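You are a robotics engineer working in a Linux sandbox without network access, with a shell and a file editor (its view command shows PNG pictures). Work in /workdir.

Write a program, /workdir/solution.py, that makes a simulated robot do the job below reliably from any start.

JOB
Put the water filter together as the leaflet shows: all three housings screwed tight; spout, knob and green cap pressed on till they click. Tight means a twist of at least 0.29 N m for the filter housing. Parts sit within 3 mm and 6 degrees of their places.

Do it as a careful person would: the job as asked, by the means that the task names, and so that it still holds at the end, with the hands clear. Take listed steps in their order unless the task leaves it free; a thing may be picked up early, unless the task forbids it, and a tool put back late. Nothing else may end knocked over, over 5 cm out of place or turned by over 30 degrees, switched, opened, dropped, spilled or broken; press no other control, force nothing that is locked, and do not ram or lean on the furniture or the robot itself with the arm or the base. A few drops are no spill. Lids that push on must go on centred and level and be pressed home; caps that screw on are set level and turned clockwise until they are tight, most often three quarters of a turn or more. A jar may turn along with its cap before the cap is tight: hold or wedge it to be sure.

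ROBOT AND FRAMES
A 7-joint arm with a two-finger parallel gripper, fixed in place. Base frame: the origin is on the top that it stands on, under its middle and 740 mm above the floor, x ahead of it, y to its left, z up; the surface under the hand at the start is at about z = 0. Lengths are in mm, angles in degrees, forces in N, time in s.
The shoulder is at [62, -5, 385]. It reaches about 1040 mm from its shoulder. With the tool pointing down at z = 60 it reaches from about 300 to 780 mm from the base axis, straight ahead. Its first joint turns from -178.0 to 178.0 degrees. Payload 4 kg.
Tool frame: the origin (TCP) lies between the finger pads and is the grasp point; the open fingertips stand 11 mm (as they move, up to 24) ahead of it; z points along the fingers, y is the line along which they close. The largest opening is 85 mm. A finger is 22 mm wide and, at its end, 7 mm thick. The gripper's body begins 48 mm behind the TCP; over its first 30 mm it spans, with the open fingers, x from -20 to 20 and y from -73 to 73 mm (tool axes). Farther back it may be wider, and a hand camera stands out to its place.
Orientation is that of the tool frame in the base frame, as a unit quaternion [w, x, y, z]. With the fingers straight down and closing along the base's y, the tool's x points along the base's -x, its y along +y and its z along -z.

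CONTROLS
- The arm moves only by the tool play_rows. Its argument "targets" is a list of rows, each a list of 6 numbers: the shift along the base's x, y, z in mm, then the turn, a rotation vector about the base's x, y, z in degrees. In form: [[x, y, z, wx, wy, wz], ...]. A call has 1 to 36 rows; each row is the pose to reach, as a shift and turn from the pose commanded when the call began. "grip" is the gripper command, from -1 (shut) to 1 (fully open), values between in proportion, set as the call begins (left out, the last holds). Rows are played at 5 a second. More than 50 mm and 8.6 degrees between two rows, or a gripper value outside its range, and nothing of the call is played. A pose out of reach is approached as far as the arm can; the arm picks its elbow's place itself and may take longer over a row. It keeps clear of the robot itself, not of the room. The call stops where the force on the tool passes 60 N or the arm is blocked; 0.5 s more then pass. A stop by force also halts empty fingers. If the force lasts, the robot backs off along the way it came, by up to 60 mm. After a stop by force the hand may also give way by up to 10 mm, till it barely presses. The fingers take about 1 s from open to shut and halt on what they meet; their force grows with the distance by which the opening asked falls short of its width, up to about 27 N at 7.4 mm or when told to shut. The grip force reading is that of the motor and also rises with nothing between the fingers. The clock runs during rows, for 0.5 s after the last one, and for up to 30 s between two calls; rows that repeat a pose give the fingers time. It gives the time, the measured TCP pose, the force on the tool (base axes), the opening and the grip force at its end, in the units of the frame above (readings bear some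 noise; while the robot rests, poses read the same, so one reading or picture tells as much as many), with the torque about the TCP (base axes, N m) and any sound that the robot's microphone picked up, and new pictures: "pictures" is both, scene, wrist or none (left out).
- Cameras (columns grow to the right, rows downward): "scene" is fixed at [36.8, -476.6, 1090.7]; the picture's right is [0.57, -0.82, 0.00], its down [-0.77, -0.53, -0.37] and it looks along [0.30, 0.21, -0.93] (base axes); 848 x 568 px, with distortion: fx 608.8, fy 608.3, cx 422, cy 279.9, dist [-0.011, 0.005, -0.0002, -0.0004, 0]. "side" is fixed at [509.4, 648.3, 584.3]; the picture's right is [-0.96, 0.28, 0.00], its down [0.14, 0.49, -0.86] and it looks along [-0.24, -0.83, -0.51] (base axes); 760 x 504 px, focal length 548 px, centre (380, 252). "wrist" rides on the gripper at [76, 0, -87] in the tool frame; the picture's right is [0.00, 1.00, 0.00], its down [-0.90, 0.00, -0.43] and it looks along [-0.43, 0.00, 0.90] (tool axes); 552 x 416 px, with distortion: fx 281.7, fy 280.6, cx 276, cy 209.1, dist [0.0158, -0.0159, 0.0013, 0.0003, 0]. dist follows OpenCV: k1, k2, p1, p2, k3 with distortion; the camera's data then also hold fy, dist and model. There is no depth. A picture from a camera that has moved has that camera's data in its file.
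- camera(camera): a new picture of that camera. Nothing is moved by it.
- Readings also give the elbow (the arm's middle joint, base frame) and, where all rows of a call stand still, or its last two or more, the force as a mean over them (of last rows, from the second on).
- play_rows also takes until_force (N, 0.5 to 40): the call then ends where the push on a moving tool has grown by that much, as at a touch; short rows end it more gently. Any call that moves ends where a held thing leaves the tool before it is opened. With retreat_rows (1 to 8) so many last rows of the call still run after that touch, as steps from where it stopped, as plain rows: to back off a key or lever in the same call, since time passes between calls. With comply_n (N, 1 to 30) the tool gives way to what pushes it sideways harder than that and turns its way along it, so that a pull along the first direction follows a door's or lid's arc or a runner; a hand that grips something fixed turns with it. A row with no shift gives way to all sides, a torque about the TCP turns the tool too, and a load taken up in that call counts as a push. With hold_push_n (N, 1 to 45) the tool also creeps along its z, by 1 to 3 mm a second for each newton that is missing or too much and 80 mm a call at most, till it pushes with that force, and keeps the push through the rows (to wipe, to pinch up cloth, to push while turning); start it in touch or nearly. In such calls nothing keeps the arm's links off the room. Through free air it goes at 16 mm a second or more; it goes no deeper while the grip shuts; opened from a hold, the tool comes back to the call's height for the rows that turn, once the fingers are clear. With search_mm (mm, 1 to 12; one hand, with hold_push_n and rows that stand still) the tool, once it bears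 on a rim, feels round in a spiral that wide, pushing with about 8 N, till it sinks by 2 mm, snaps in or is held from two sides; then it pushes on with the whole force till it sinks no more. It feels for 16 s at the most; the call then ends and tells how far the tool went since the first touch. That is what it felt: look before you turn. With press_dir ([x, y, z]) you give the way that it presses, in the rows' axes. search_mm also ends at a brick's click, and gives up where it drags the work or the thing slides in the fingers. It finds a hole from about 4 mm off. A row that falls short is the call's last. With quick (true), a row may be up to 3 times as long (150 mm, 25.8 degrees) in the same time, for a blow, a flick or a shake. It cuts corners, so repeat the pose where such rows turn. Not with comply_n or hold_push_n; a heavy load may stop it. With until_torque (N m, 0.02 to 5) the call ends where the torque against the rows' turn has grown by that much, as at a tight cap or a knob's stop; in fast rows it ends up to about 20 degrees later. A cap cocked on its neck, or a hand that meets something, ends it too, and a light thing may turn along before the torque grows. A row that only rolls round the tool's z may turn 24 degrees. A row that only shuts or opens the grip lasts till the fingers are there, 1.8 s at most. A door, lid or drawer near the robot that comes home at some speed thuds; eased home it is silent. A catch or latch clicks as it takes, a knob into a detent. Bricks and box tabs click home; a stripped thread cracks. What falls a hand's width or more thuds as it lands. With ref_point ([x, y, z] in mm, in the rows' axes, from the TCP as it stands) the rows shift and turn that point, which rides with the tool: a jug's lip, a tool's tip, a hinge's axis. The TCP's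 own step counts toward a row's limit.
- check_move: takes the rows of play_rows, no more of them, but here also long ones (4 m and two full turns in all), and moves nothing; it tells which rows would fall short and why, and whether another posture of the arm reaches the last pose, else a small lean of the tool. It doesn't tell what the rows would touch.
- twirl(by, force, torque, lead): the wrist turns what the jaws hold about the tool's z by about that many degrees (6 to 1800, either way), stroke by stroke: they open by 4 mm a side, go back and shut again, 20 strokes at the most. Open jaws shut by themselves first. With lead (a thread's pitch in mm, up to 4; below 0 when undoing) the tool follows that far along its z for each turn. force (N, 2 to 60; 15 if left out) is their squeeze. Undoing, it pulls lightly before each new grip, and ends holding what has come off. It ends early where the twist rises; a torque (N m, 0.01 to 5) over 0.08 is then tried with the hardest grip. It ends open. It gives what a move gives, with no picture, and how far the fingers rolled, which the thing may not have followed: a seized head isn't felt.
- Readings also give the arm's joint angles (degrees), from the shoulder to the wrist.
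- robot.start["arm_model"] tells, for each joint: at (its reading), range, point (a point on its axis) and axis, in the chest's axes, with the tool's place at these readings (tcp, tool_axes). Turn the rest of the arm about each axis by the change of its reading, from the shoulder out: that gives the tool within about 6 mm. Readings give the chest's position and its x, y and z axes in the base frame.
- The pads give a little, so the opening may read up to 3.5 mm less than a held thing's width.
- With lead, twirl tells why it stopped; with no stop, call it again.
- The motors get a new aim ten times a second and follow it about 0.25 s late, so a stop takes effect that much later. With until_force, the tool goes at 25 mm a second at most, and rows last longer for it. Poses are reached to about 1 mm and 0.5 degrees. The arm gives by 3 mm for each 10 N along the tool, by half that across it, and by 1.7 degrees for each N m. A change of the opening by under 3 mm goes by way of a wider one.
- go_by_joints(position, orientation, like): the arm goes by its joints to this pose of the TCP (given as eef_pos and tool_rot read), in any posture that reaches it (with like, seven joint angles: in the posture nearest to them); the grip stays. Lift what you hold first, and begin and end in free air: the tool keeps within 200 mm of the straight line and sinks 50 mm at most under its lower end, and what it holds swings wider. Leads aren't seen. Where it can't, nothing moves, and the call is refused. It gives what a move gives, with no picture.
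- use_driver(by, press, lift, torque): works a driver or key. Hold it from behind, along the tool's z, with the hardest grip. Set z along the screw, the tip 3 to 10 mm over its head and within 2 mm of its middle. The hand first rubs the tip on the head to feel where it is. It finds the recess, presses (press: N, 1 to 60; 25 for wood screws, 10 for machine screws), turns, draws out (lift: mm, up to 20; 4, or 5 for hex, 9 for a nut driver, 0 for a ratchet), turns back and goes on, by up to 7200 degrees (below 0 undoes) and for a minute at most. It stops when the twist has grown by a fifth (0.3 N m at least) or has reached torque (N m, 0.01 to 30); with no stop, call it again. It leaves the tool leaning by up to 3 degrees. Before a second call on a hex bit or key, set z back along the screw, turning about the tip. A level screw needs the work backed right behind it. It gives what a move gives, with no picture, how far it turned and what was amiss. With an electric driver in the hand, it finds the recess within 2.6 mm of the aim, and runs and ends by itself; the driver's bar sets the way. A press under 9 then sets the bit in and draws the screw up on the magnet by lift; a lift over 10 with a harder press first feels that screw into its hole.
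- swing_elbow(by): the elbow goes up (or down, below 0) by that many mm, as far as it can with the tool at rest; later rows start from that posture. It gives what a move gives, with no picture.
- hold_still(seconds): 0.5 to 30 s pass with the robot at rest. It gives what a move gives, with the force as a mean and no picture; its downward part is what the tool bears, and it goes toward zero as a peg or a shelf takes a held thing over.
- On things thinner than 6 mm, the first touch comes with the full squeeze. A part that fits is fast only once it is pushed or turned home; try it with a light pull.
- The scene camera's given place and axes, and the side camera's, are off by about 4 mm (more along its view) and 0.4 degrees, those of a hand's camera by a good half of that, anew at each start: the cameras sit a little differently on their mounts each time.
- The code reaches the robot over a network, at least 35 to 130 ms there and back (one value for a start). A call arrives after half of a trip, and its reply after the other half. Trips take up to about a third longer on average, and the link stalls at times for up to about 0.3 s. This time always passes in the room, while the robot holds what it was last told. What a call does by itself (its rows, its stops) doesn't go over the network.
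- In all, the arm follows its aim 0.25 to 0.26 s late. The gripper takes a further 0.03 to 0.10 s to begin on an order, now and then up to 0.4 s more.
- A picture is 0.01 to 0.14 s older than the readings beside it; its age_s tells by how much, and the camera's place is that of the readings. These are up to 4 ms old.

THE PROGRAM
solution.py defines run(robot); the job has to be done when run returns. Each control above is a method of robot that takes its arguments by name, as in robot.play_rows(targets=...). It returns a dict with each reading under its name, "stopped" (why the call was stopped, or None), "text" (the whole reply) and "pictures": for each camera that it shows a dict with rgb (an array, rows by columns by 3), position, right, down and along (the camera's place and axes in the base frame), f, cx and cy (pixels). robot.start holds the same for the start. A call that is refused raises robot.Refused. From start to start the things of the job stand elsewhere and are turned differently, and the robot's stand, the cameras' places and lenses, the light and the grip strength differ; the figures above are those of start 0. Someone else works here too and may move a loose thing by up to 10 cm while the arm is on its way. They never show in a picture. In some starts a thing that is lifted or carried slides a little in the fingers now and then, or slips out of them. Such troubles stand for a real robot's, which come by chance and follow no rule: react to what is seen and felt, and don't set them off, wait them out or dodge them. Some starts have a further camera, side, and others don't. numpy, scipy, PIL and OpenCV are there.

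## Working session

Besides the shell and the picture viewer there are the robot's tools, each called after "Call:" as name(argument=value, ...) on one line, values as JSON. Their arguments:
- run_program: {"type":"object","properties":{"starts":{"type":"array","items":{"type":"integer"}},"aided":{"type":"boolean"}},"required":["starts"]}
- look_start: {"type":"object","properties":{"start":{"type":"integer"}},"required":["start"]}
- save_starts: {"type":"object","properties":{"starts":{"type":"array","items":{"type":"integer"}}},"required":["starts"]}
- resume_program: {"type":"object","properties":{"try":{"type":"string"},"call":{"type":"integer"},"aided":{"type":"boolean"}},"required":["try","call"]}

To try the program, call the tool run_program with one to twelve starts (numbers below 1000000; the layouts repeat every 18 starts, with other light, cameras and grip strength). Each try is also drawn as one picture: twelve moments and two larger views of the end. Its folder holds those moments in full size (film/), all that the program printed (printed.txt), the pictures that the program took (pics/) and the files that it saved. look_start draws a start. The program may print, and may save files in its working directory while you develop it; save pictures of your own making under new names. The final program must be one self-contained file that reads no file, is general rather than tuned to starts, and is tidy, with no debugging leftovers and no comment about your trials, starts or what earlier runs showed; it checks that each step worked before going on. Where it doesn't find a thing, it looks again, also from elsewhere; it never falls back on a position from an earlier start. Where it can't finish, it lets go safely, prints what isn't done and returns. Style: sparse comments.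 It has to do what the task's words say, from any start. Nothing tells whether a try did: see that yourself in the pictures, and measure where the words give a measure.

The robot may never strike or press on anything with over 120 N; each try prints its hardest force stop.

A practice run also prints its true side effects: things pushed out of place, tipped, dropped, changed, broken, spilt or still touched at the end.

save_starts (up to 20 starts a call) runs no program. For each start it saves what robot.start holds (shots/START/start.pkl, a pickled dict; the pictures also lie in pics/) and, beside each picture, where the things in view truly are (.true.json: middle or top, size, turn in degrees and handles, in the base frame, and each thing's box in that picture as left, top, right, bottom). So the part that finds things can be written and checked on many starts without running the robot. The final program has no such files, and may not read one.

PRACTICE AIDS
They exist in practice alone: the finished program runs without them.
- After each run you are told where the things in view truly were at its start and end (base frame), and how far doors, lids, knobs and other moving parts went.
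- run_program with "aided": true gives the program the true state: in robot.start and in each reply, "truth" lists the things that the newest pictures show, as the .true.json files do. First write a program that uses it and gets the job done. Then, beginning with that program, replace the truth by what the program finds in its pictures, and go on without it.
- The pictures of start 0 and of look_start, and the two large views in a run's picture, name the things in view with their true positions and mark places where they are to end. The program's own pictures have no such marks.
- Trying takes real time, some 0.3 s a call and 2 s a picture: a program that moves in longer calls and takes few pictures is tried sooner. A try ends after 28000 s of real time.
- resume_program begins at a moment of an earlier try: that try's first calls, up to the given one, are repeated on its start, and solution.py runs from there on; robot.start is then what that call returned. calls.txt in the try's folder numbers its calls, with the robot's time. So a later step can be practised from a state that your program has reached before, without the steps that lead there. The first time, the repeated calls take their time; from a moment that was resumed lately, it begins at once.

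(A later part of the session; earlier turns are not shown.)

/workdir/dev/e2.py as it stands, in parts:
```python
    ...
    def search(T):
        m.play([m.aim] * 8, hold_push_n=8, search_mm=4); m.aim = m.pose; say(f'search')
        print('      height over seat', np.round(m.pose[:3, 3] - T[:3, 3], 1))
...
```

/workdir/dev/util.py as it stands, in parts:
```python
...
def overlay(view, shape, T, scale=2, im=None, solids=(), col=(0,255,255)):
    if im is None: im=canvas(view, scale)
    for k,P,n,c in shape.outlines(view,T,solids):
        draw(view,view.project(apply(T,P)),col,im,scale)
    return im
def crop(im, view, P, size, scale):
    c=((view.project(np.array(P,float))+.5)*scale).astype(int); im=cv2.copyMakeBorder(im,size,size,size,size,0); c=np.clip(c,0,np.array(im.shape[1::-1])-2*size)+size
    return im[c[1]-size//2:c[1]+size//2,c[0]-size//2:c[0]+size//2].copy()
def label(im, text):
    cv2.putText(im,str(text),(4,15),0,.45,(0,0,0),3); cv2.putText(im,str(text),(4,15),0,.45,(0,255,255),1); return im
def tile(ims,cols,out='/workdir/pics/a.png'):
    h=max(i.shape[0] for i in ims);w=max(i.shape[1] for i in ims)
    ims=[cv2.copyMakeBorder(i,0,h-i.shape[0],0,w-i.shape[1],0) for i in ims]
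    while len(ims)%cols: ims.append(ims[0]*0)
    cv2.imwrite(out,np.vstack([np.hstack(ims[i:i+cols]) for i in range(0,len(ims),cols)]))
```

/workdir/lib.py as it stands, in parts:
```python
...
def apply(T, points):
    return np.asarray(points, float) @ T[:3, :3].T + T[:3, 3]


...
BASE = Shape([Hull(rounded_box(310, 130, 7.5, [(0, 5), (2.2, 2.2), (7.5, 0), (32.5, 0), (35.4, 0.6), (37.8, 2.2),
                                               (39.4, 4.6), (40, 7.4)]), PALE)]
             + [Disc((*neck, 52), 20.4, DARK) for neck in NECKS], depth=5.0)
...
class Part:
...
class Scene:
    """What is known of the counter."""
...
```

```bash
cd /workdir && cat runs/014_start5/log.txt | cut -c1-190
```

```text
survey 49.8 mount [-0.  -0.5 -0.6] [-0.12 -0.28  0.09] bias [ 0.1  0.7 -0. ] missing []
VENT CAP 22 49.8
   hover vent cap [26] score 0.96 seen 1.0 p [0.5 0.  0.  0.  0.  0. ] lean 0 err [ 0.4 -0.6  0.2] true tilt 0
   31 94.9 shut gap 17.7 F [0.  0.1 0.1] 
   held vent cap [36] score 0.66 seen 1.0 p [-0.4 -0.1  1.5  0.  -1.1  0. ] lean 1 err [-0.2 -0.1 -1.1] true tilt 0
   base base [36] score 0.88 seen 0.7 p [-0.3 -0.   0.   0.   0.  -0. ] lean 0
   40 114.9 lowered 3: [ 0.3 -0.   1.7] gap 17.7 F [1.8 0.4 1. ] stop
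   ~ 41 play_rows stopped in row 13: the force on the tool changed by as much as was asked; the commanded pose now lies on the row's line, as far along as the tool got snap
   41 118.0 lowered 17: [0.8 0.2 0.6] gap 17.7 F [0.6 0.8 0.3] stop
   seated vent cap [44] score 0.97 seen 1.0 p [-0.4 -0.1 -0.2  0.   0.   0. ] lean 0 err [-0.5 -0.1  0. ] true tilt 0
KNOB 44 120.3
   inspect knob [48, 50] score 0.90 seen 2.0 p [ 2.2 -0.8  0.   0.   0.   0. ] lean 0 like 0.79 err [-0.7 -0.5  0. ] true tilt 0
   hover knob [53] score 0.19 seen 1.0 p [0.8 0.  0.  0.  0.  0. ] lean 0 err [-40.9  47.5   0. ] true tilt 0
   53 142.3 the knob is not where it was gap 41.8 F [0.1 0.5 0.9] 
   again knob [55, 57] score 0.94 seen 2.0 p [-1.3 -3.4  0.   0.   0.   0. ] lean 0 like 0.91 err [-1.   0.1  0. ] true tilt 0
   inspect knob [59, 62] score 0.91 seen 2.0 p [ 0.5 -2.7  0.   0.   0.   0. ] lean 0 like 0.81 err [-0.5 -0.6  0. ] true tilt 0
   hover knob [65] score 0.85 seen 1.0 p [0.1 0.4 0.  0.  0.  0. ] lean 0 err [-0.4 -0.2  0. ] true tilt 0
   69 172.0 shut gap 25.5 F [-0.1 -0.2  0.4] 
   held knob [74] score 0.88 seen 0.8 p [ 0.3  0.1 -0.4  0.2  7.1  0. ] lean 7 err [-0.6 -0.5  0.4] true tilt 0
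   base base [74] score 0.91 seen 0.4 p [ 0.1 -0.3  0.   0.   0.   0.1] lean 0
   76 186.9 lowered 3: [-0.2  0.1  8. ] gap 25.5 F [ 0.4  0.2 -0.4] stop
   ~ 77 play_rows stopped in row 8: it sank and bears again, or is held from two sides; the commanded pose is now the measured one snap
   77 189.1 felt: [-0.6 -0.2  0.3] gap 25.5 F [-1.  -0.3  4.3] stop
   78 192.1 lowered 17: [-0.6 -0.2  0.2] gap 25.5 F [-0.7  0.5  0.3] stop
   seated knob [81] score 0.89 seen 1.0 p [0.3 0.6 1.2 0.  0.  0. ] lean 0 err [ 0.3 -0.9  0.2] true tilt 0
RING 81 194.4
   hover ring [86] score 0.88 seen 1.0 p [-0.  -0.1  0.   0.   0.   0. ] lean 0 err [-0.2 -1.1 -0. ] true tilt 0
   90 211.8 shut gap 57.3 F [0.1 0.1 0.3] 
   held ring [94] score 0.90 seen 0.9 p [-0.9 -0.1  0.3  1.  -1.3  0. ] lean 2 err [-1.4 -1.1 -1. ] true tilt 2
   base base [94] score 0.97 seen 0.3 p [ 0.3 -0.   0.   0.   0.  -0. ] lean 0
   96 223.6 lowered 3: [-0.1  0.2 -0.1] gap 57.3 F [-0.3  0.5 -0.4] 
   seated ring [99] score 0.98 seen 0.6 p [-0.2 -0.7  0.3  0.   0.   0. ] lean 0 err [-0.5 -1.1  0.3] true tilt 0
RING 99 225.7
   hover ring [103] score 0.93 seen 1.0 p [0.2 0.  0.  0.  0.  0. ] lean 0 err [-0.3 -1.  -0. ] true tilt 0
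   108 242.8 shut gap 57.0 F [-0.   0.2  0. ] 
   held ring [113] score 0.82 seen 0.9 p [-0.8 -0.2  0.9  1.2 -1.5  0. ] lean 2 err [-1.3 -1.6 -1.8] true tilt 2
   base base [113] score 0.73 seen 0.6 p [ 0.3 -0.1  0.   0.   0.   0. ] lean 0
   118 263.2 lowered 3: [ 0.4  0.3 -0.5] gap 57.0 F [ 0.5 -0.5 -0.6] 
   seated ring [121] score 0.99 seen 0.6 p [0.2 0.4 0.4 0.  0.  0. ] lean 0 err [-0.8 -0.6  0.4] true tilt 0
RING 121 265.3
   hover ring [126] score 0.90 seen 1.0 p [ 0.4 -0.1  0.   0.   0.   0. ] lean 0 err [-0.3 -1.1 -0. ] true tilt 0
   130 279.1 shut gap 57.4 F [-0.3  0.1 -0.2] 
   held ring [134] score 0.82 seen 0.9 p [ 0.1  0.   0.9 -0.9 -0.2  0. ] lean 1 err [-1.1 -0.6 -1.6] true tilt 2
   base base [134] score 0.66 seen 0.4 p [0.2 0.1 0.  0.  0.  0.1] lean 0
   137 294.5 lowered 3: [-0.9  0.8  0.3] gap 57.4 F [-0.5 -0.1  0.2] 
   seated ring [140] score 1.00 seen 0.6 p [-0.3  0.   0.2  0.   0.   0. ] lean 0 err [-0.4 -1.   0.2] true tilt 0
SEDIMENT CARTRIDGE 140 296.6
   hover sediment cartridge [144] score 0.89 seen 1.0 p [-0.5 -0.6  0.   0.   0.   0. ] lean 0 err [-1.  -1.5  0. ] true tilt 0
   150 316.4 shut gap 34.3 F [0.2 0.1 0.5] 
   held sediment cartridge [154] score 0.90 seen 0.8 p [ 1.5 -0.  -1.3 -0.2 -0.3  0. ] lean 0 err [-0.5 -0.6  0.8] true tilt 0
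   base base [154] score 0.93 seen 0.5 p [ 0.4 -0.3  0.   0.   0.   0.1] lean 0
   156 329.4 lowered 3: [-0.2 -0.3  0.2] gap 34.3 F [-0.7  1.1  0. ] stop
   157 331.7 lowered 10: [-0.1 -0.3  0.2] gap 34.3 F [ 0.2 -0.2  0.3] stop
   seated sediment cartridge [160] score 0.82 seen 0.8 p [-0.4  0.5  0.4  0.   0.   0. ] lean 0 err [-0.3 -1.   0.4] true tilt 0
CARBON CARTRIDGE 160 334.0
   hover carbon cartridge [164] score 1.00 seen 1.0 p [ 0.2 -0.3  0.   0.   0.   0. ] lean 0 err [-0.6 -0.8  0. ] true tilt 0
   168 346.8 shut gap 35.7 F [-0.   0.   0.3] 
   held carbon cartridge [172] score 0.97 seen 0.8 p [ 0.5  0.1 -1.1  0.1 -0.3  0. ] lean 0 err [-0.2 -0.7  0.5] true tilt 0
   base base [172] score 0.85 seen 0.6 p [ 0.1 -0.   0.   0.   0.   0.1] lean 0
   174 361.9 lowered 3: [ 0.1 -0.2 -0.4] gap 35.7 F [-0.9  0.1  0.7] stop
   175 364.2 lowered 10: [ 0.2 -0.1 -0.4] gap 35.7 F [0.2 0.6 0.4] stop
   seated carbon cartridge [178] score 0.96 seen 0.8 p [-0.3 -0.1  0.2  0.   0.   0. ] lean 0 err [-0.2 -1.   0.2] true tilt 0
MINERAL CARTRIDGE 178 366.5
   hover mineral cartridge [182] score 0.93 seen 1.0 p [ 0.2 -0.1  0.   0.   0.   0. ] lean 0 err [-0.4 -0.4  0. ] true tilt 0
   186 379.2 shut gap 35.7 F [-0.3  0.1  0.2] 
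   held mineral cartridge [190] score 0.94 seen 0.8 p [-0.1  0.  -0.8 -0.1 -0.3  0. ] lean 0 err [-0.7 -0.3  0.3] true tilt 0
   base base [190] score 0.88 seen 0.5 p [ 0.2 -0.4  0.   0.   0.   0.1] lean 0
   193 396.2 lowered 3: [ 0.6  0.4 -0.2] gap 35.7 F [0.5 0.7 1.7] 
   194 398.4 lowered 10: [ 0.3  0.4 -0.2] gap 35.7 F [0.1 0.3 1. ] stop
   seated mineral cartridge [197] score 0.94 seen 0.8 p [-0.4 -0.1  0.3  0.   0.   0. ] lean 0 err [-0.5 -0.9  0.3] true tilt 0
STOPPER 197 400.7
   inspect stopper [200, 202] score 0.85 seen 1.3 p [-1.3 -0.1  0.   0.   0.   0. ] lean 0 like 0.91 err [-0.1 -0.4  0.2] true tilt 0
   hover stopper [205] score 0.96 seen 0.7 p [-0.1 -0.1  0.   0.   0.   0. ] lean 0 err [-0.3 -0.6  0.2] true tilt 0
   212 444.9 shut gap 25.7 F [-0.  -0.1 -0. ] 
   held stopper [216] score 0.84 seen 0.7 p [-0.6 -0.   0.2 -0.  -5.1  0. ] lean 5 err [-0.  -1.4 -1.3] true tilt 3
   base base [216] score 0.90 seen 0.5 p [0.4 0.3 0.  0.  0.  0.1] lean 0
   219 458.3 lowered 3: [ 0.3  0.1 -0.5] gap 25.7 F [-0.3  0.5 -0.1] 
   220 460.8 lowered 12: [ 1.   0.4 -0.6] gap 25.7 F [0.2 0.1 0.4] stop
   seated stopper [223] score 0.98 seen 0.6 p [-0.1  0.8  0.2  0.   0.   0. ] lean 0 err [-1.  -0.2  0.7] true tilt 0
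STOPPER 223 463.1
   inspect stopper [225, 227] score 0.94 seen 1.3 p [ 0.3 -0.   0.   0.   0.   0. ] lean 0 like 0.91 err [-0.1 -0.4  0.2] true tilt 0
   hover stopper [230] score 0.93 seen 0.7 p [0. 0. 0. 0. 0. 0.] lean 0 err [-0.1 -0.4  0.2] true tilt 0
   234 501.4 shut gap 25.6 F [-0.1  0.2  0.2] 
   held stopper [238] score 0.77 seen 0.7 p [ 0.5  0.1 -0.2 -0.  -5.1  0. ] lean 5 err [-0.1 -0.9 -0.2] true tilt 1
   base base [238] score 0.91 seen 0.3 p [0.2 0.2 0.  0.  0.  0. ] lean 0
   240 513.5 lowered 3: [ 0.6  0.5 -0.8] gap 25.6 F [-0.4 -0.8 -0.4] 
   241 516.1 lowered 12: [ 0.2  0.3 -0.8] gap 25.6 F [-0.2  0.8  0.9] stop
   seated stopper [244] score 0.88 seen 0.6 p [-0.5 -0.1  0.5  0.   0.   0. ] lean 0 err [-0.2  0.1  1. ] true tilt 0
STOPPER 244 518.5
   inspect stopper [247, 249] score 0.86 seen 1.3 p [ 1.4 -0.3  0.   0.   0.   0. ] lean 0 like 0.86 err [ 0.1 -0.3  0.2] true tilt 0
   hover stopper [252] score 0.87 seen 0.7 p [-0.5  0.   0.   0.   0.   0. ] lean 0 err [-0.4 -0.2  0.2] true tilt 0
   257 557.0 shut gap 25.7 F [0.1 0.1 0. ] 
   held stopper [261] score 0.79 seen 0.6 p [ 0.7 -0.1 -0.5  0.  -3.6  0. ] lean 3 err [ 0.7 -0.6  1.3] true tilt 1
   base base [261] score 0.73 seen 0.7 p [-0.1 -0.2  0.   0.   0.   0.1] lean 0
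   264 572.8 lowered 3: [-0.  -0.4  0.1] gap 25.5 F [0.  0.6 1.5] stop
   265 575.4 lowered 12: [ 0.5 -0.5  0.3] gap 25.5 F [-0.2 -0.1  1.5] stop
   seated stopper [268] score 0.99 seen 0.6 p [0.1 0.2 1.  0.  0.  0. ] lean 0 err [-0.2 -0.4  1.6] true tilt 0
HOUSING 268 577.7
   hover housing [271] score 0.79 seen 0.9 p [ 0.5 -0.2  0.   0.   0.   0. ] lean 0 err [-0.2 -0.4 -0.5] true tilt 0
   275 592.7 shut gap 58.0 F [0.3 0.1 0.3] 
   held housing [280] score 0.67 seen 0.9 p [ 0.7 -0.1 -1.2 -0.1 -0.1  0. ] lean 0 err [ 0.2 -0.5  1.2] true tilt 0
   base base [280] score 0.89 seen 0.7 p [-0.1 -0.5  0.   0.   0.  -0. ] lean 0
   283 609.7 lowered 4: [-0.  -0.1 -0.3] gap 58.0 F [-0.6  1.1  0. ] stop
   284 660.0 twirl: [ 0.7  0.1 -5. ] 720.0 gap 72.0 F [0.  0.  0.1] 
   ~ 285 twirl the twist at the wrist rose to the torque asked for 
   285 701.0 twirl: [-0.   0.6 -7.2] 361.0 gap 72.0 F [-0.1  0.   0.1] stop
   seated housing [288] score 0.84 seen 0.9 p [ 0.  -0.2  0.9  0.   0.   0. ] lean 0 err [-0.  -1.3  1.4] true tilt 0
HOUSING 288 703.4
   hover housing [292] score 0.86 seen 0.9 p [ 0.5 -0.2  0.   0.   0.   0. ] lean 0 err [ 0.1 -0.3 -0.5] true tilt 0
   296 720.6 shut gap 57.2 F [ 0.1 -0.1  0.3] 
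   held housing [300] score 0.64 seen 0.9 p [ 0.3  0.  -1.2  0.3  0.3  0. ] lean 1 err [ 0.2 -1.   0.5] true tilt 1
   base base [300] score 0.94 seen 0.4 p [-0.7  0.2  0.   0.   0.   0.1] lean 0
   303 736.5 lowered 4: [ 0.8  0.4 -0.8] gap 57.2 F [ 0.4  1.6 -2.7] stop
   304 796.5 twirl: [ 0.4  0.2 -4.5] 720.0 gap 70.8 F [0.1 0.  0.1] 
   ~ 305 twirl the twist at the wrist rose to the torque asked for 
   305 837.8 twirl: [-0.   0.5 -6.9] 358.0 gap 70.3 F [0.  0.1 0.1] stop
   seated housing [308] score 0.86 seen 0.9 p [-0.1  0.4  0.7  0.   0.   0. ] lean 0 err [ 0.3 -1.3  1.2] true tilt 0
HOUSING 308 840.1
   hover housing [313] score 0.75 seen 0.9 p [0.7 0.1 0.  0.  0.  0. ] lean 0 err [-0.1 -0.2 -0.5] true tilt 0
   318 859.4 shut gap 58.0 F [-0.   0.   0.3] 
   held housing [324] score 0.75 seen 0.9 p [ 0.   0.1 -1.1 -0.   0.2  0. ] lean 0 err [-0.3 -0.6  1.2] true tilt 0
   base base [324] score 0.97 seen 0.5 p [-0.4 -0.2  0.   0.   0.  -0.7] lean 0
   327 883.1 lowered 4: [-0.3 -0.1 -0.5] gap 58.0 F [-0.5 -0.6 -0.1] stop
   328 933.0 twirl: [-0.7  0.3 -4.7] 720.0 gap 72.1 F [ 0.1  0.  -0.1] 
   ~ 329 twirl the twist at the wrist rose to the torque asked for 
   329 983.1 twirl: [-0.5  0.1 -6.2] 360.0 gap 72.1 F [-0.1  0.1 -0.2] stop
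   seated housing [332] score 0.85 seen 0.9 p [-0.2 -0.3  1.   0.   0.   0. ] lean 0 err [ 0.3 -1.1  1.5] true tilt 0
SPOUT 332 985.4
   inspect spout [334, 336] score 0.81 seen 2.0 p [-2.6  2.9  0.9 -0.1  0.5 -0.3] lean 2 err [-0.2 -0.7 -0.5] true tilt 2
   hover spout [339] score 0.68 seen 1.0 p [-0.1  0.8  0.   0.   0.   0. ] lean 2 err [-0.4  0.1 -0.5] true tilt 2
   344 1008.4 shut gap 9.9 F [0.4 0.  0. ] 
   held spout [348] score 0.58 seen 0.7 p [ 0.4  0.3 -0.5 -0.7 -3.2  0. ] lean 4 err [-0.6  0.8 -1.7] true tilt 1
   base base [348] score 0.87 seen 0.3 p [-0.8 -0.1  0.   0.   0.  -0.6] lean 0
   350 1021.8 lowered 3: [-0.6 -0.2  0.1] gap 9.9 F [-0.4  0.5  0.8] stop
   ~ 351 play_rows stopped in row 12: the force on the tool changed by as much as was asked; the commanded pose now lies on the row's line, as far along as the tool got snap
   351 1025.0 lowered 17: [-1.1  0.5 -0.9] gap 9.9 F [-2.   2.5  1.3] stop
   seated spout [354] score 0.69 seen 1.0 p [-0.1 -0.7 -0.1  0.   0.  -0.7] lean 0 err [ 0.2 -0.4 -0.6] true tilt 0
DONE 1027.5
```

View /workdir/runs/014_start5/film.png

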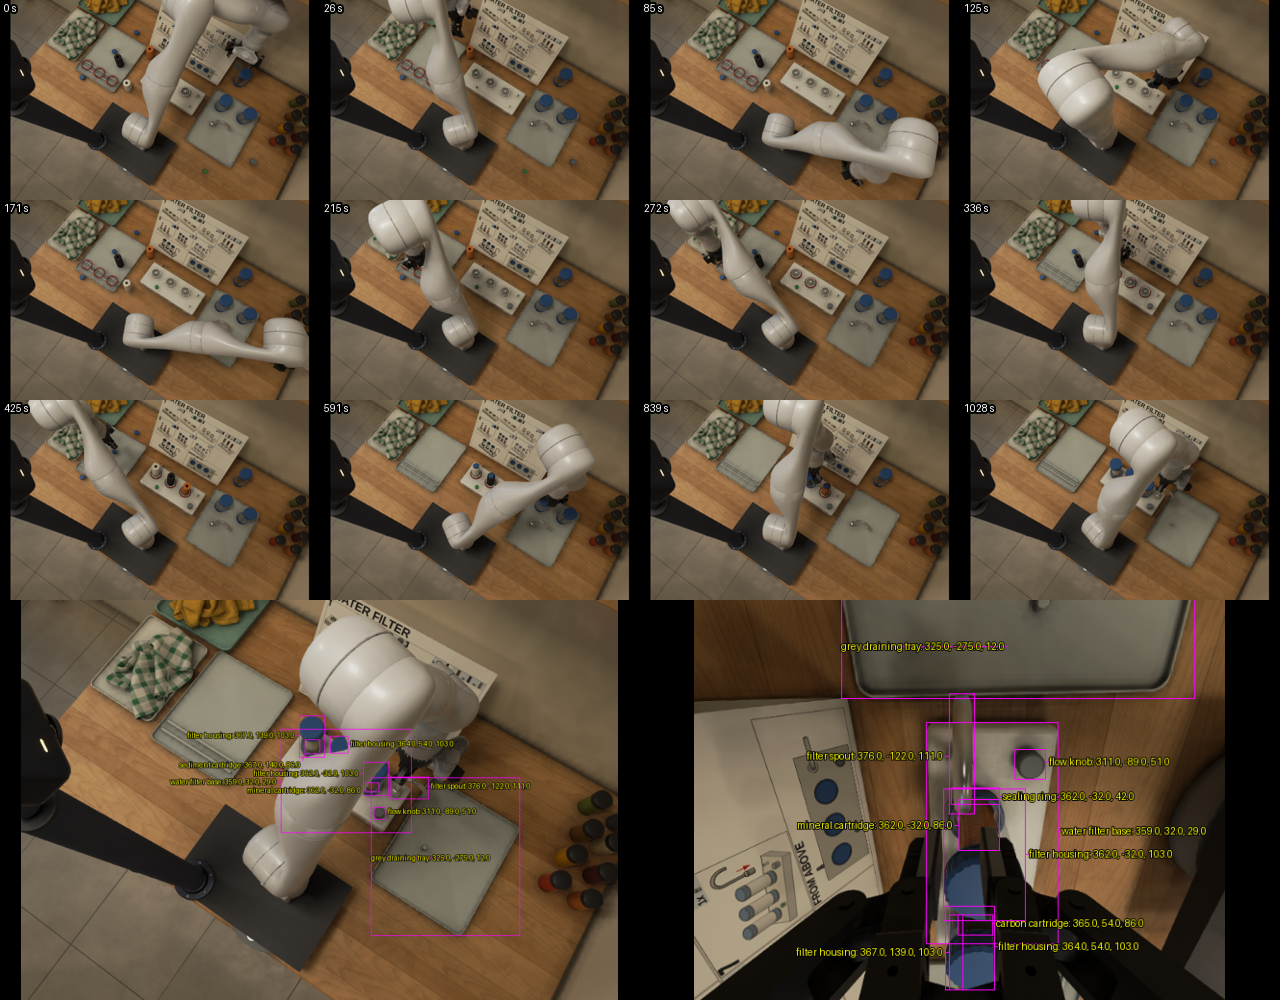

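Call:
run_program(starts=[0,1,7,9,12,14], aided=true)

```text
start 0: the program ran to its end; ended at 1027 s after 350 calls; force stops 0; side effects: none; picture: runs/015_start0/film.png
truly, at the start (base frame, mm): water filter base middle [327.0, -219.0, 29.0], turned -87.0 degrees; sealing ring middle [219.0, 226.0, 14.0], turned -90.0 degrees; sediment cartridge middle [332.0, 239.0, 50.0], turned -139.0 degrees; cartridge stopper middle [461.0, 6.0, 9.0], turned 11.0 degrees; sealing ring middle [219.0, 145.0, 14.0], turned -90.0 degrees; carbon cartridge middle [122.0, -190.0, 46.0], turned 59.0 degrees; cartridge stopper middle [308.0, 92.0, 12.0], turned -107.0 degrees; sealing ring middle [219.0, 64.0, 14.0], turned -90.0 degrees; mineral cartridge middle [402.0, 61.0, 50.0], turned 126.0 degrees; cartridge stopper middle [519.0, 61.0, 8.0], turned -2.0 degrees; filter housing middle [308.0, -598.0, 64.0], turned -24.0 degrees; filter housing middle [527.0, -487.0, 60.0], turned 166.0 degrees; filter housing middle [398.0, -596.0, 64.0], turned 167.0 degrees; filter spout middle [305.0, -505.0, 74.0], turned -90.0 degrees; flow knob middle [403.0, -691.0, 10.0], turned 132.0 degrees; vent cap middle [187.0, -577.0, 11.0], turned -133.0 degrees
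truly, at the end (base frame, mm): water filter base middle [327.0, -219.0, 29.0], turned -87.0 degrees; sealing ring middle [326.0, -111.0, 42.0], turned -176.0 degrees; sediment cartridge middle [326.0, -110.0, 86.0], turned 94.0 degrees; cartridge stopper middle [335.0, -283.0, 133.0], turned 36.0 degrees; sealing ring middle [331.0, -197.0, 42.0], turned -96.0 degrees; carbon cartridge middle [331.0, -197.0, 86.0], turned 62.0 degrees; cartridge stopper middle [330.0, -196.0, 133.0], turned 146.0 degrees; sealing ring middle [334.0, -283.0, 42.0], turned -116.0 degrees; mineral cartridge middle [335.0, -283.0, 86.0], turned 119.0 degrees; cartridge stopper middle [326.0, -110.0, 133.0], turned -89.0 degrees; filter housing middle [334.0, -283.0, 103.0], turned -55.0 degrees; filter housing middle [326.0, -111.0, 103.0], turned 106.0 degrees; filter housing middle [330.0, -197.0, 103.0], turned -136.0 degrees; filter spout middle [355.0, -371.0, 111.0], turned -87.0 degrees; flow knob middle [287.0, -343.0, 51.0], turned -136.0 degrees; vent cap middle [270.0, -157.0, 47.0], turned -120.0 degrees
DONE

start 1: the program ran to its end; ended at 1025 s after 336 calls; force stops 0; side effects: none; picture: runs/015_start1/film.png
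truly, at the start (base frame, mm): water filter base middle [363.0, -123.0, 29.0], turned -95.0 degrees; sealing ring middle [219.0, 276.0, 14.0], turned -90.0 degrees; sediment cartridge middle [457.0, 229.0, 50.0], turned 75.0 degrees; cartridge stopper middle [75.0, 314.0, 8.0], turned -57.0 degrees; sealing ring middle [219.0, 195.0, 14.0], turned -90.0 degrees; carbon cartridge middle [441.0, 139.0, 50.0], turned -100.0 degrees; cartridge stopper middle [373.0, 83.0, 13.0], turned -158.0 degrees; sealing ring middle [219.0, 114.0, 14.0], turned -90.0 degrees; mineral cartridge middle [385.0, 280.0, 50.0], turned 21.0 degrees; cartridge stopper middle [312.0, 227.0, 12.0], turned -100.0 degrees; filter housing middle [408.0, -363.0, 64.0], turned -11.0 degrees; filter housing middle [186.0, -500.0, 64.0], turned 95.0 degrees; filter housing middle [394.0, -463.0, 64.0], turned -60.0 degrees; filter spout middle [269.0, -424.0, 74.0], turned -90.0 degrees; flow knob middle [191.0, -284.0, 10.0], turned -71.0 degrees; vent cap middle [525.0, -472.0, 7.0], turned -119.0 degrees
truly, at the end (base frame, mm): water filter base middle [360.0, -124.0, 29.0], turned -95.0 degrees; sealing ring middle [374.0, -16.0, 42.0], turned -125.0 degrees; sediment cartridge middle [374.0, -16.0, 86.0], turned 10.0 degrees; cartridge stopper middle [366.0, -102.0, 133.0], turned 154.0 degrees; sealing ring middle [367.0, -102.0, 42.0], turned -144.0 degrees; carbon cartridge middle [367.0, -102.0, 86.0], turned -135.0 degrees; cartridge stopper middle [359.0, -188.0, 133.0], turned -172.0 degrees; sealing ring middle [360.0, -188.0, 42.0], turned -134.0 degrees; mineral cartridge middle [359.0, -188.0, 86.0], turned -83.0 degrees; cartridge stopper middle [374.0, -16.0, 133.0],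 turned 176.0 degrees; filter housing middle [374.0, -16.0, 103.0], turned -14.0 degrees; filter housing middle [359.0, -188.0, 103.0], turned 87.0 degrees; filter housing middle [367.0, -102.0, 103.0], turned -69.0 degrees; filter spout middle [368.0, -278.0, 111.0], turned -95.0 degrees; flow knob middle [305.0, -241.0, 51.0], turned -66.0 degrees; vent cap middle [312.0, -54.0, 47.0], turned -173.0 degrees
DONE

start 7: the program ran to its end; ended at 1054 s after 346 calls; force stops 0; side effects: none; picture: runs/015_start7/film.png
truly, at the start (base frame, mm): water filter base middle [327.0, -196.0, 29.0], turned 97.0 degrees; sealing ring middle [219.0, 226.0, 14.0], turned -90.0 degrees; sediment cartridge middle [339.0, 223.0, 50.0], turned 23.0 degrees; cartridge stopper middle [275.0, 215.0, 12.0], turned 93.0 degrees; sealing ring middle [219.0, 145.0, 14.0], turned -90.0 degrees; carbon cartridge middle [417.0, 92.0, 50.0], turned -54.0 degrees; cartridge stopper middle [381.0, 7.0, 9.0], turned -105.0 degrees; sealing ring middle [219.0, 64.0, 14.0], turned -90.0 degrees; mineral cartridge middle [498.0, 60.0, 46.0], turned 170.0 degrees; cartridge stopper middle [363.0, 163.0, 12.0], turned 92.0 degrees; filter housing middle [116.0, -341.0, 60.0], turned 164.0 degrees; filter housing middle [249.0, -598.0, 64.0], turned 9.0 degrees; filter housing middle [238.0, -470.0, 64.0], turned -48.0 degrees; filter spout middle [305.0, -505.0, 74.0], turned -90.0 degrees; flow knob middle [100.0, -513.0, 10.0], turned 112.0 degrees; vent cap middle [262.0, -679.0, 7.0], turned 173.0 degrees
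truly, at the end (base frame, mm): water filter base middle [324.0, -196.0, 29.0], turned 96.0 degrees; sealing ring middle [330.0, -304.0, 42.0], turned -146.0 degrees; sediment cartridge middle [331.0, -305.0, 86.0], turned -141.0 degrees; cartridge stopper middle [322.0, -219.0, 133.0], turned -70.0 degrees; sealing ring middle [322.0, -218.0, 42.0], turned -103.0 degrees; carbon cartridge middle [322.0, -219.0, 86.0], turned -158.0 degrees; cartridge stopper middle [314.0, -133.0, 133.0], turned -168.0 degrees; sealing ring middle [314.0, -132.0, 42.0], turned -154.0 degrees; mineral cartridge middle [314.0, -133.0, 86.0], turned 6.0 degrees; cartridge stopper middle [330.0, -304.0, 133.0], turned -55.0 degrees; filter housing middle [313.0, -132.0, 103.0], turned 173.0 degrees; filter housing middle [322.0, -218.0, 103.0], turned 10.0 degrees; filter housing middle [330.0, -304.0, 103.0], turned -18.0 degrees; filter spout middle [288.0, -45.0, 111.0], turned 96.0 degrees; flow knob middle [357.0, -70.0, 51.0], turned 118.0 degrees; vent cap middle [384.0, -255.0, 47.0], turned -82.0 degrees
DONE

start 9: the program ran to its end; ended at 144 s after 52 calls; force stops 0; side effects: none; picture: runs/015_start9/film.png
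truly, at the start (base frame, mm): water filter base middle [310.0, -31.0, 29.0], turned 58.0 degrees; sealing ring middle [219.0, 376.0, 14.0], turned -90.0 degrees; sediment cartridge middle [596.0, 335.0, 46.0], turned -51.0 degrees; cartridge stopper middle [382.0, 186.0, 12.0], turned -18.0 degrees; sealing ring middle [219.0, 295.0, 14.0], turned -90.0 degrees; carbon cartridge middle [368.0, 339.0, 50.0], turned -13.0 degrees; cartridge stopper middle [445.0, 204.0, 12.0], turned -57.0 degrees; sealing ring middle [219.0, 214.0, 14.0], turned -90.0 degrees; mineral cartridge middle [294.0, 326.0, 50.0], turned 98.0 degrees; cartridge stopper middle [443.0, 372.0, 12.0], turned 94.0 degrees; filter housing middle [422.0, -277.0, 64.0], turned -102.0 degrees; filter housing middle [214.0, -297.0, 64.0], turned 57.0 degrees; filter housing middle [358.0, -373.0, 64.0], turned 94.0 degrees; filter spout middle [300.0, -330.0, 74.0], turned -90.0 degrees; flow knob middle [247.0, -373.0, 14.0], turned -139.0 degrees; vent cap middle [74.0, -254.0, 7.0], turned -47.0 degrees
truly, at the end (base frame, mm): water filter base middle [310.0, -31.0, 29.0], turned 58.0 degrees; sealing ring middle [219.0, 376.0, 14.0], turned -90.0 degrees; sediment cartridge middle [596.0, 335.0, 46.0], turned -51.0 degrees; cartridge stopper middle [382.0, 186.0, 12.0], turned -18.0 degrees; sealing ring middle [219.0, 295.0, 14.0], turned -90.0 degrees; carbon cartridge middle [368.0, 339.0, 50.0], turned -13.0 degrees; cartridge stopper middle [445.0, 204.0, 12.0], turned -57.0 degrees; sealing ring middle [219.0, 214.0, 14.0], turned -90.0 degrees; mineral cartridge middle [294.0, 326.0, 50.0], turned 98.0 degrees; cartridge stopper middle [443.0, 372.0, 12.0], turned 94.0 degrees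; filter housing middle [422.0, -277.0, 64.0], turned -102.0 degrees; filter housing middle [214.0, -297.0, 64.0], turned 57.0 degrees; filter housing middle [358.0, -373.0, 64.0], turned 94.0 degrees; filter spout middle [300.0, -330.0, 74.0], turned -90.0 degrees; flow knob middle [247.0, -373.0, 14.0], turned -139.0 degrees; vent cap middle [322.0, -114.0, 47.0], turned 12.0 degrees
FAIL Trouble('the knob is out of reach')

start 12: the program ran to its end; ended at 602 s after 275 calls; force stops 0; side effects: none; picture: runs/015_start12/film.png
truly, at the start (base frame, mm): water filter base middle [361.0, -124.0, 29.0], turned -92.0 degrees; sealing ring middle [219.0, 276.0, 14.0], turned -90.0 degrees; sediment cartridge middle [561.0, 141.0, 46.0], turned -110.0 degrees; cartridge stopper middle [131.0, 344.0, 8.0], turned -107.0 degrees; sealing ring middle [219.0, 195.0, 14.0], turned -90.0 degrees; carbon cartridge middle [152.0, 18.0, 46.0], turned -135.0 degrees; cartridge stopper middle [335.0, 230.0, 12.0], turned 171.0 degrees; sealing ring middle [219.0, 114.0, 14.0], turned -90.0 degrees; mineral cartridge middle [428.0, 223.0, 50.0], turned 82.0 degrees; cartridge stopper middle [296.0, 303.0, 12.0], turned -138.0 degrees; filter housing middle [434.0, -633.0, 60.0], turned 158.0 degrees; filter housing middle [279.0, -674.0, 60.0], turned 116.0 degrees; filter housing middle [211.0, -441.0, 64.0], turned 95.0 degrees; filter spout middle [305.0, -455.0, 74.0], turned -90.0 degrees; flow knob middle [411.0, -507.0, 14.0], turned -111.0 degrees; vent cap middle [245.0, -314.0, 7.0], turned -120.0 degrees
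truly, at the end (base frame, mm): water filter base middle [361.0, -124.0, 29.0], turned -92.0 degrees; sealing ring middle [369.0, -16.0, 42.0], turned -123.0 degrees; sediment cartridge middle [369.0, -16.0, 86.0], turned -162.0 degrees; cartridge stopper middle [366.0, -102.0, 133.0], turned 149.0 degrees; sealing ring middle [366.0, -102.0, 42.0], turned -142.0 degrees; carbon cartridge middle [366.0, -102.0, 86.0], turned 169.0 degrees; cartridge stopper middle [370.0, -16.0, 133.0], turned 89.0 degrees; sealing ring middle [363.0, -188.0, 42.0], turned -132.0 degrees; mineral cartridge middle [363.0, -189.0, 86.0], turned -40.0 degrees; cartridge stopper middle [363.0, -188.0, 133.0], turned -144.0 degrees; filter housing middle [434.0, -633.0, 60.0], turned 158.0 degrees; filter housing middle [279.0, -674.0, 60.0], turned 116.0 degrees; filter housing middle [214.0, -443.0, 64.0], turned 92.0 degrees; filter spout middle [305.0, -455.0, 74.0], turned -90.0 degrees; flow knob middle [311.0, -244.0, 51.0], turned -53.0 degrees; vent cap middle [310.0, -57.0, 47.0], turned -115.0 degrees
FAIL Trouble('a move ended early: stopped in row 4: the held thing left the tool; the commanded pose is now the measured one')

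start 14: the program ran to its end; ended at 1063 s after 363 calls; force stops 0; side effects: none; picture: runs/015_start14/film.png
truly, at the start (base frame, mm): water filter base middle [331.0, 352.0, 29.0], turned 90.0 degrees; sealing ring middle [219.0, 776.0, 14.0], turned -90.0 degrees; sediment cartridge middle [386.0, 678.0, 50.0], turned 176.0 degrees; cartridge stopper middle [278.0, 620.0, 12.0], turned 13.0 degrees; sealing ring middle [219.0, 695.0, 14.0], turned -90.0 degrees; carbon cartridge middle [445.0, 345.0, 46.0], turned 179.0 degrees; cartridge stopper middle [456.0, 561.0, 9.0], turned 97.0 degrees; sealing ring middle [219.0, 614.0, 14.0], turned -90.0 degrees; mineral cartridge middle [561.0, 685.0, 46.0], turned 20.0 degrees; cartridge stopper middle [414.0, 607.0, 12.0], turned -79.0 degrees; filter housing middle [460.0, 55.0, 64.0], turned -98.0 degrees; filter housing middle [283.0, -96.0, 64.0], turned 91.0 degrees; filter housing middle [467.0, -23.0, 64.0], turned 80.0 degrees; filter spout middle [332.0, 9.0, 74.0], turned -98.0 degrees; flow knob middle [363.0, -80.0, 14.0], turned -27.0 degrees; vent cap middle [223.0, 358.0, 7.0], turned 78.0 degrees
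truly, at the end (base frame, mm): water filter base middle [331.0, 352.0, 29.0], turned 90.0 degrees; sealing ring middle [326.0, 415.0, 42.0], turned -51.0 degrees; sediment cartridge middle [326.0, 243.0, 86.0], turned -125.0 degrees; cartridge stopper middle [326.0, 244.0, 133.0], turned 12.0 degrees; sealing ring middle [325.0, 244.0, 42.0], turned -27.0 degrees; carbon cartridge middle [326.0, 331.0, 86.0], turned 148.0 degrees; cartridge stopper middle [327.0, 416.0, 133.0], turned 150.0 degrees; sealing ring middle [326.0, 330.0, 42.0], turned -69.0 degrees; mineral cartridge middle [327.0, 416.0, 86.0], turned 78.0 degrees; cartridge stopper middle [326.0, 330.0, 133.0], turned -29.0 degrees; filter housing middle [326.0, 244.0, 103.0], turned -107.0 degrees; filter housing middle [326.0, 416.0, 103.0], turned 93.0 degrees; filter housing middle [326.0, 330.0, 103.0], turned 120.0 degrees; filter spout middle [311.0, 505.0, 111.0], turned 90.0 degrees; flow knob middle [377.0, 474.0, 51.0], turned -17.0 degrees; vent cap middle [384.0, 287.0, 47.0], turned 67.0 degrees
DONE
```

```bash
cd /workdir && cat > dev/sus.py <<'E'
"""prints the suspicious lines of logs"""
import sys, re, numpy as np, glob
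for f in sys.argv[1:]:
    print('==', f); head = ''
    for l in open(f + '/log.txt'):
        l = l.rstrip(); show = False
        if not l.startswith(' '): 
            head = l
            if not re.match(r'[A-Z ]+ \d', l) or l.startswith('DONE'): print(l[:200])
            continue
        m = re.search(r'err \[([^\]]*)\]', l); p = re.search(r' p \[([^\]]*)\]', l); s = re.search(r'score ([\d.]+)', l); t = re.search(r'true tilt (\d+)', l); le = re.search(r'lean (\d+)', l)
        if s:
            if float(s[1]) < 0.55: show = True
            if m and np.abs(np.array(m[1].split(), float)).max() > 2.2: show = True
            if p and ('held' in l or 'base' in l or 'seated' in l or 'hover' in l):
                v = np.abs(np.array(p[1].split(), float))
                if v[:3].max() > 2 or v[3:].max() > (6 if 'held' in l else 1.5): show = True
            if t and le and abs(int(t[1]) - int(le[1])) > 5: show = True
        elif 'lowered' in l:
            v = np.array(re.search(r'\[([^\]]*)\]', l)[1].split(), float)
            if abs(v[2]) > 2.2 or np.abs(v[:2]).max() > 1.5: show = True
        elif re.search(r'shut gap|twirl|~.*changed by as much.*snap$', l): show = 'twirl:' in l and not re.search(r' (720|3[3-8]\d)\.0 ', l)
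        else: show = True
        if show: print('  ', head.split(' ')[0][:5], re.sub(r' +', ' ', l)[:170])
E
python3 -m dev.sus runs/015_*
```

```text
== runs/015_start0
survey 58.3 mount [-3.4  1.1 -4.4] [ 0.54  0.14 -0.04] bias [-0.5 -0.8 -0.2] missing []
   KNOB  held knob [65] score 0.77 seen 0.9 p [-1.7 0. 1.2 0.1 8.3 0. ] lean 8 err [-0.3 -0.1 -2. ] true tilt 0
   RING  held ring [120] score 0.41 seen 1.0 p [-2.5 0. -0.5 2.2 -6.1 0. ] lean 6 err [-2.7 0.1 -2. ] true tilt 8
   CARBO  seated carbon cartridge [167] score 0.97 seen 0.8 p [-0.1 0.3 -0.2 0. 0. 0. ] lean 0 err [ 0.3 2.5 -0.2] true tilt 0
   STOPP  held stopper [254] score 0.57 seen 0.7 p [ 2.2 -0.1 -0.3 0. -2.3 0. ] lean 2 err [1.1 0.3 0.7] true tilt 1
   HOUSI  held housing [295] score 0.54 seen 0.9 p [-0.8 0.1 0.8 -0.1 -1.5 0. ] lean 2 err [1.6 3. 0.1] true tilt 0
   SPOUT  hover spout [333] score 0.89 seen 1.0 p [-0.1 1.4 0. 0. 0. 0. ] lean 2 err [ 0.6 2.9 -0.4] true tilt 2
   SPOUT  held spout [342] score 0.47 seen 0.8 p [-1.4 -0.5 0.3 0.4 -1.4 0. ] lean 2 err [ 1.2 5.4 -1.8] true tilt 0
   SPOUT  345 1017.6 lowered 3: [ 0. 0.6 16.7] gap 9.9 F [-0.8 -0.3 -0.9] stop
   SPOUT  ~ 346 play_rows stopped in row 8: it sank and bears again, or is held from two sides; the commanded pose is now the measured one snap
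   SPOUT  346 1020.2 felt: [-0.3 1.4 -0.4] gap 9.9 F [-1.1 1.9 2.5] stop
DONE 1026.5
== runs/015_start1
survey 49.6 mount [ 0.5 -0.   1.7] [ 0.02  0.06 -0.22] bias [ 0.7  0.1 -0.1] missing []
   RING  held ring [114] score 0.86 seen 1.0 p [-0.8 -0. -0.2 1.5 -1.9 0. ] lean 2 err [-2.6 0.3 -1.2] true tilt 3
   STOPP  held stopper [220] score 0.73 seen 0.6 p [ 1.3 -0.1 0.7 0. 0.4 0. ] lean 1 err [ 0.9 -0.1 2.7] true tilt 0
   STOPP  222 504.9 lowered 3: [-0.7 -0.1 2.9] gap 25.7 F [-0.4 -0.2 0.5] stop
   STOPP  223 507.7 lowered 12: [ 0.4 -0.5 2.8] gap 25.7 F [-0.4 -0.4 -0.1] stop
   STOPP  held stopper [243] score 0.73 seen 0.7 p [ 0.6 -0.1 -0.2 0.1 -7.1 0. ] lean 7 err [-0.6 -0.6 -1.6] true tilt 6
   HOUSI  seated housing [271] score 0.77 seen 0.9 p [-0.3 -2.4 0.9 0. 0. 0. ] lean 0 err [-1. -0.4 1.4] true tilt 0
   HOUSI  seated housing [312] score 0.79 seen 0.8 p [ 0.6 -2.3 0.6 0. 0. 0. ] lean 0 err [0.1 0.3 1.1] true tilt 0
   SPOUT  held spout [327] score 0.54 seen 0.8 p [-0.1 0.3 -0.8 -0.8 -4.6 0. ] lean 5 err [-1.4 3.5 -2.3] true tilt 0
   SPOUT  base base [327] score 0.88 seen 0.2 p [-5.1 -2.2 0. 0. 0. -0.3] lean 0
   SPOUT  331 1010.8 lowered 3: [-0.2 0.2 19.5] gap 10.3 F [-0.1 -0.1 0. ] stop
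   SPOUT  ~ 332 play_rows stopped in row 8: it sank and bears again, or is held from two sides; the commanded pose is now the measured one snap
   SPOUT  332 1018.7 felt: [-3. -1.5 1.2] gap 10.3 F [-0.5 0.6 6. ] stop
   SPOUT  333 1022.2 lowered 17: [-3.1 -1. 1.2] gap 10.3 F [0. 2.5 0.5] stop
   SPOUT  seated spout [336] score 0.61 seen 1.0 p [-0.1 -1.2 -0.3 0. 0. -2.2] lean 0 err [ 0.1 1. -0.8] true tilt 0
DONE 1024.9
== runs/015_start12
survey 50.2 mount [-0.3 -1.   3.8] [-0.02  0.17  0.11] bias [ 0.1  0.7 -0.2] missing []
   KNOB  held knob [56] score 0.85 seen 0.9 p [ 0.1 -0.1 -0. 0.1 7.7 0. ] lean 8 err [-0.6 -0. -0.2] true tilt 0
   KNOB  59 145.6 lowered 3: [-0.8 0. 8.1] gap 26.1 F [ 1.7 -0.5 0.9] stop
   KNOB  ~ 60 play_rows stopped in row 8: it sank and bears again, or is held from two sides; the commanded pose is now the measured one snap
   KNOB  60 147.8 felt: [-0.6 -0.6 0.8] gap 26.1 F [-0.9 -0.2 4.8] stop
   RING  99 228.4 lowered 3: [-0.6 0.1 4.3] gap 57.4 F [ 0.6 0.3 -0.3] stop
   HOUSI  ~ 273 play_rows stopped in row 4: the held thing left the tool; the commanded pose is now the measured one
Traceback (most recent call last):
<run_path>.Trouble: a move ended early: stopped in row 4: the held thing left the tool; the commanded pose is now the measured one
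FAIL Trouble('a move ended early: stopped in row 4: the held thing left the tool; the commanded pose is now the measured one')
== runs/015_start14
survey 62.3 mount [-2.1 -0.9  2.8] [ 0.19 -0.1  -0.05] bias [-0.9  0.3 -0.1] missing []
   VENT  38 120.1 lowered 3: [-0.6 0.3 7.9] gap 18.1 F [-0.8 0.5 -0.2] stop
   VENT  ~ 39 play_rows stopped in row 8: it sank and bears again, or is held from two sides; the commanded pose is now the measured one snap
   VENT  39 122.3 felt: [-1.7 0.4 0.1] gap 18.1 F [-2.2 -0.5 4.7] stop
   VENT  40 125.3 lowered 17: [-1.7 0.4 0. ] gap 18.1 F [-3.4 -2.7 13.8]
   KNOB  ~ 67 play_rows None snap
   RING  held ring [86] score 0.82 seen 0.9 p [-1.4 -0.1 0.7 -1.7 -0.7 0. ] lean 2 err [ 1.6 -1.7 -2.4] true tilt 3
   RING  held ring [125] score 0.51 seen 1.0 p [-1. -0.5 0.7 1.4 1. 0. ] lean 2 err [ 1.8 -1.2 -2.6] true tilt 7
   CARBO  held carbon cartridge [163] score 0.86 seen 0.9 p [ 0.6 -0.2 -2.1 -0. -0.6 0. ] lean 0 err [1.3 0.2 0.6] true tilt 0
   MINER  held mineral cartridge [187] score 0.74 seen 0.9 p [ 2. -0.3 -2.9 -0.3 -0.7 0. ] lean 1 err [0.2 0.2 3. ] true tilt 0
   SPOUT  held spout [356] score 0.59 seen 0.8 p [-0.9 -0.6 -0.7 0.3 -5.1 0. ] lean 5 err [ 0.4 -4.3 -1.3] true tilt 0
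DONE 1062.6
== runs/015_start7
survey 61.8 mount [ 0.2 -1.4 -0.5] [-0.07 -0.15  0.1 ] bias [-0.1  0.8 -0. ] missing []
   VENT  ~ 40 play_rows None snap
   KNOB  held knob [60] score 0.78 seen 0.8 p [-0. -0.1 -1.7 -0. 8.2 0. ] lean 8 err [ 0.8 -1.3 1.4] true tilt 0
   RING  held ring [81] score 0.90 seen 0.9 p [-0.9 0. 1.8 0.5 -0. 0. ] lean 1 err [ 0.6 0.8 -2.5] true tilt 1
   RING  held ring [118] score 0.88 seen 1.0 p [-1. -0.1 1.3 1.8 -2.7 0. ] lean 3 err [-2.5 -0.5 -1.2] true tilt 4
   HOUSI  seated housing [275] score 0.88 seen 0.9 p [ 0.4 2.6 -0.2 0. 0. 0. ] lean 0 err [-0.1 -1.2 0.3] true tilt 0
   HOUSI  held housing [289] score 0.54 seen 0.9 p [-0.7 0.3 0.7 0. -1.7 0. ] lean 2 err [ 0.9 0.4 -0.1] true tilt 0
   HOUSI  292 740.9 lowered 4: [-1.9 -0.1 0.3] gap 58.1 F [-2.4 0. 0.6] stop
   HOUSI  seated housing [297] score 0.84 seen 0.8 p [0. 3. 0.8 0. 0. 0. ] lean 0 err [ 0.5 -1.1 1.3] true tilt 0
   SPOUT  held spout [340] score 0.68 seen 0.8 p [ 0.5 0.4 -0. -0.8 -4.9 0. ] lean 5 err [ 1.6 -4.3 -2.6] true tilt 0
   SPOUT  base base [340] score 1.00 seen 0.3 p [-0.9 2.8 0. 0. 0. -0.8] lean 0
   SPOUT  seated spout [346] score 0.50 seen 1.0 p [-0.1 0.7 -0.4 0. 0. 0.1] lean 0 err [ 0.6 -2. -0.9] true tilt 0
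DONE 1053.8
== runs/015_start9
survey 48.5 mount [ 0.4 -2.3  0. ] [-0.16 -0.17 -0.14] bias [ 0.3  0.9 -0.1] missing []
   KNOB  inspect knob [48, 50] score 0.64 seen 2.0 p [0. 0.1 0. 0. 0. 0. ] lean 180 like 0.80 err [ 0.5 -1.1 0. ] true tilt 0
Traceback (most recent call last):
<run_path>.Trouble: the knob is out of reach
FAIL Trouble('the knob is out of reach')
```

```bash
cd /workdir && cat > dev/rec.py <<'E'
from dev.data import *
ALL = {k.name: k for k in KINDS.values()}
def load(d):
    calls = [l.split() for l in open(d + '/calls.txt')]
    cams = [int(c[0]) for c in calls if c[3] == 'camera']
    fs = sorted((f for f in glob.glob(d + '/pics/*.png') if not os.path.basename(f).startswith('000')), key=lambda f: int(os.path.basename(f).split('_')[0]))
    files = dict(zip(cams, fs)); R = pickle.load(open(d + '/records.pkl', 'rb'))
    for r in R: r['files'] = files; r['dir'] = d; r['kind'] = ALL.get(r['name'], BASE)
    return R
def views(r):
    out = []
    for n, T, gap, tool in r['views']:
        v = V(r['files'][n], gap, tool); v.T = T; v.gap = gap; out.append(v)
    return out
def scene(r):
    room, trays, base, parts = r['scene']; sc = Scene(room); sc.trays, sc.base = trays, base
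    sc.parts = [Part(ALL[n], T) for n, T, _ in parts]; me = [p for p, q in zip(sc.parts, parts) if q[2]]
    return sc, (me[0] if me else None)
def recs(pat, tag=None, name=None):
    return [r for d in sorted(glob.glob(pat)) for r in load(d) if (tag is None or r['tag'] == tag) and (name is None or name in r['name'])]
E
python3 - <<'E'
from dev.rec import *
ims=[]
for name in ('vent','knob','stopper'):
    for r in recs('runs/01[45]_*','held',name)[:12:(1 if name!='stopper' else 3)][:4]:
        v=views(r)[0]; im=overlay(v,r['kind'],r['prior'],2)
        ims.append(label(crop(im,v,apply(r['prior'],(0,0,8)),240,2),r['dir'][5:]))
tile(ims,4)
E
```

```text
(no output)
```

View /workdir/pics/a.png

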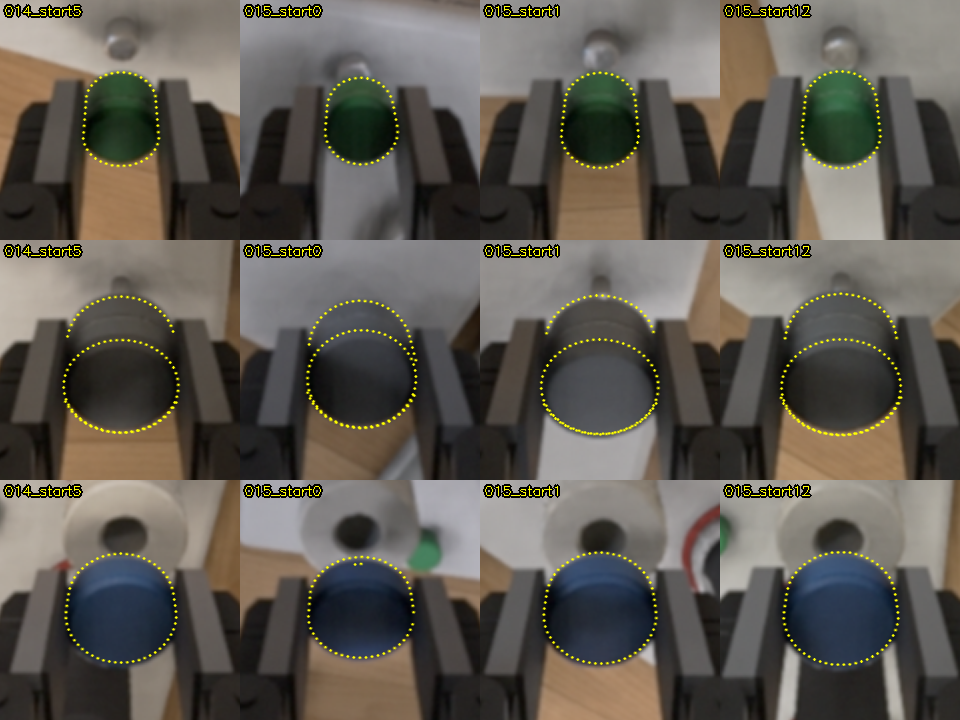

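```bash
cd /workdir && python3 - <<'E'
from dev.rec import *
ims=[]
for name,ix in (('housing',(0,4,13)),('spout',(1,2,4)),('ring',(5,14,17))):
    R=recs('runs/01[45]_*','held',name)
    for i in ix:
        r=R[i]
        v=views(r)[0]; im=overlay(v,r['kind'],r['prior'],1.5); im=overlay(v,r['kind'],r['T'],1.5,im,col=(255,0,255))
        ims.append(label(crop(im,v,apply(v.tool,(0,0,25)),380,1.5),r['dir'][5:]))
tile(ims,3)
E
```

```text
(no output)
```

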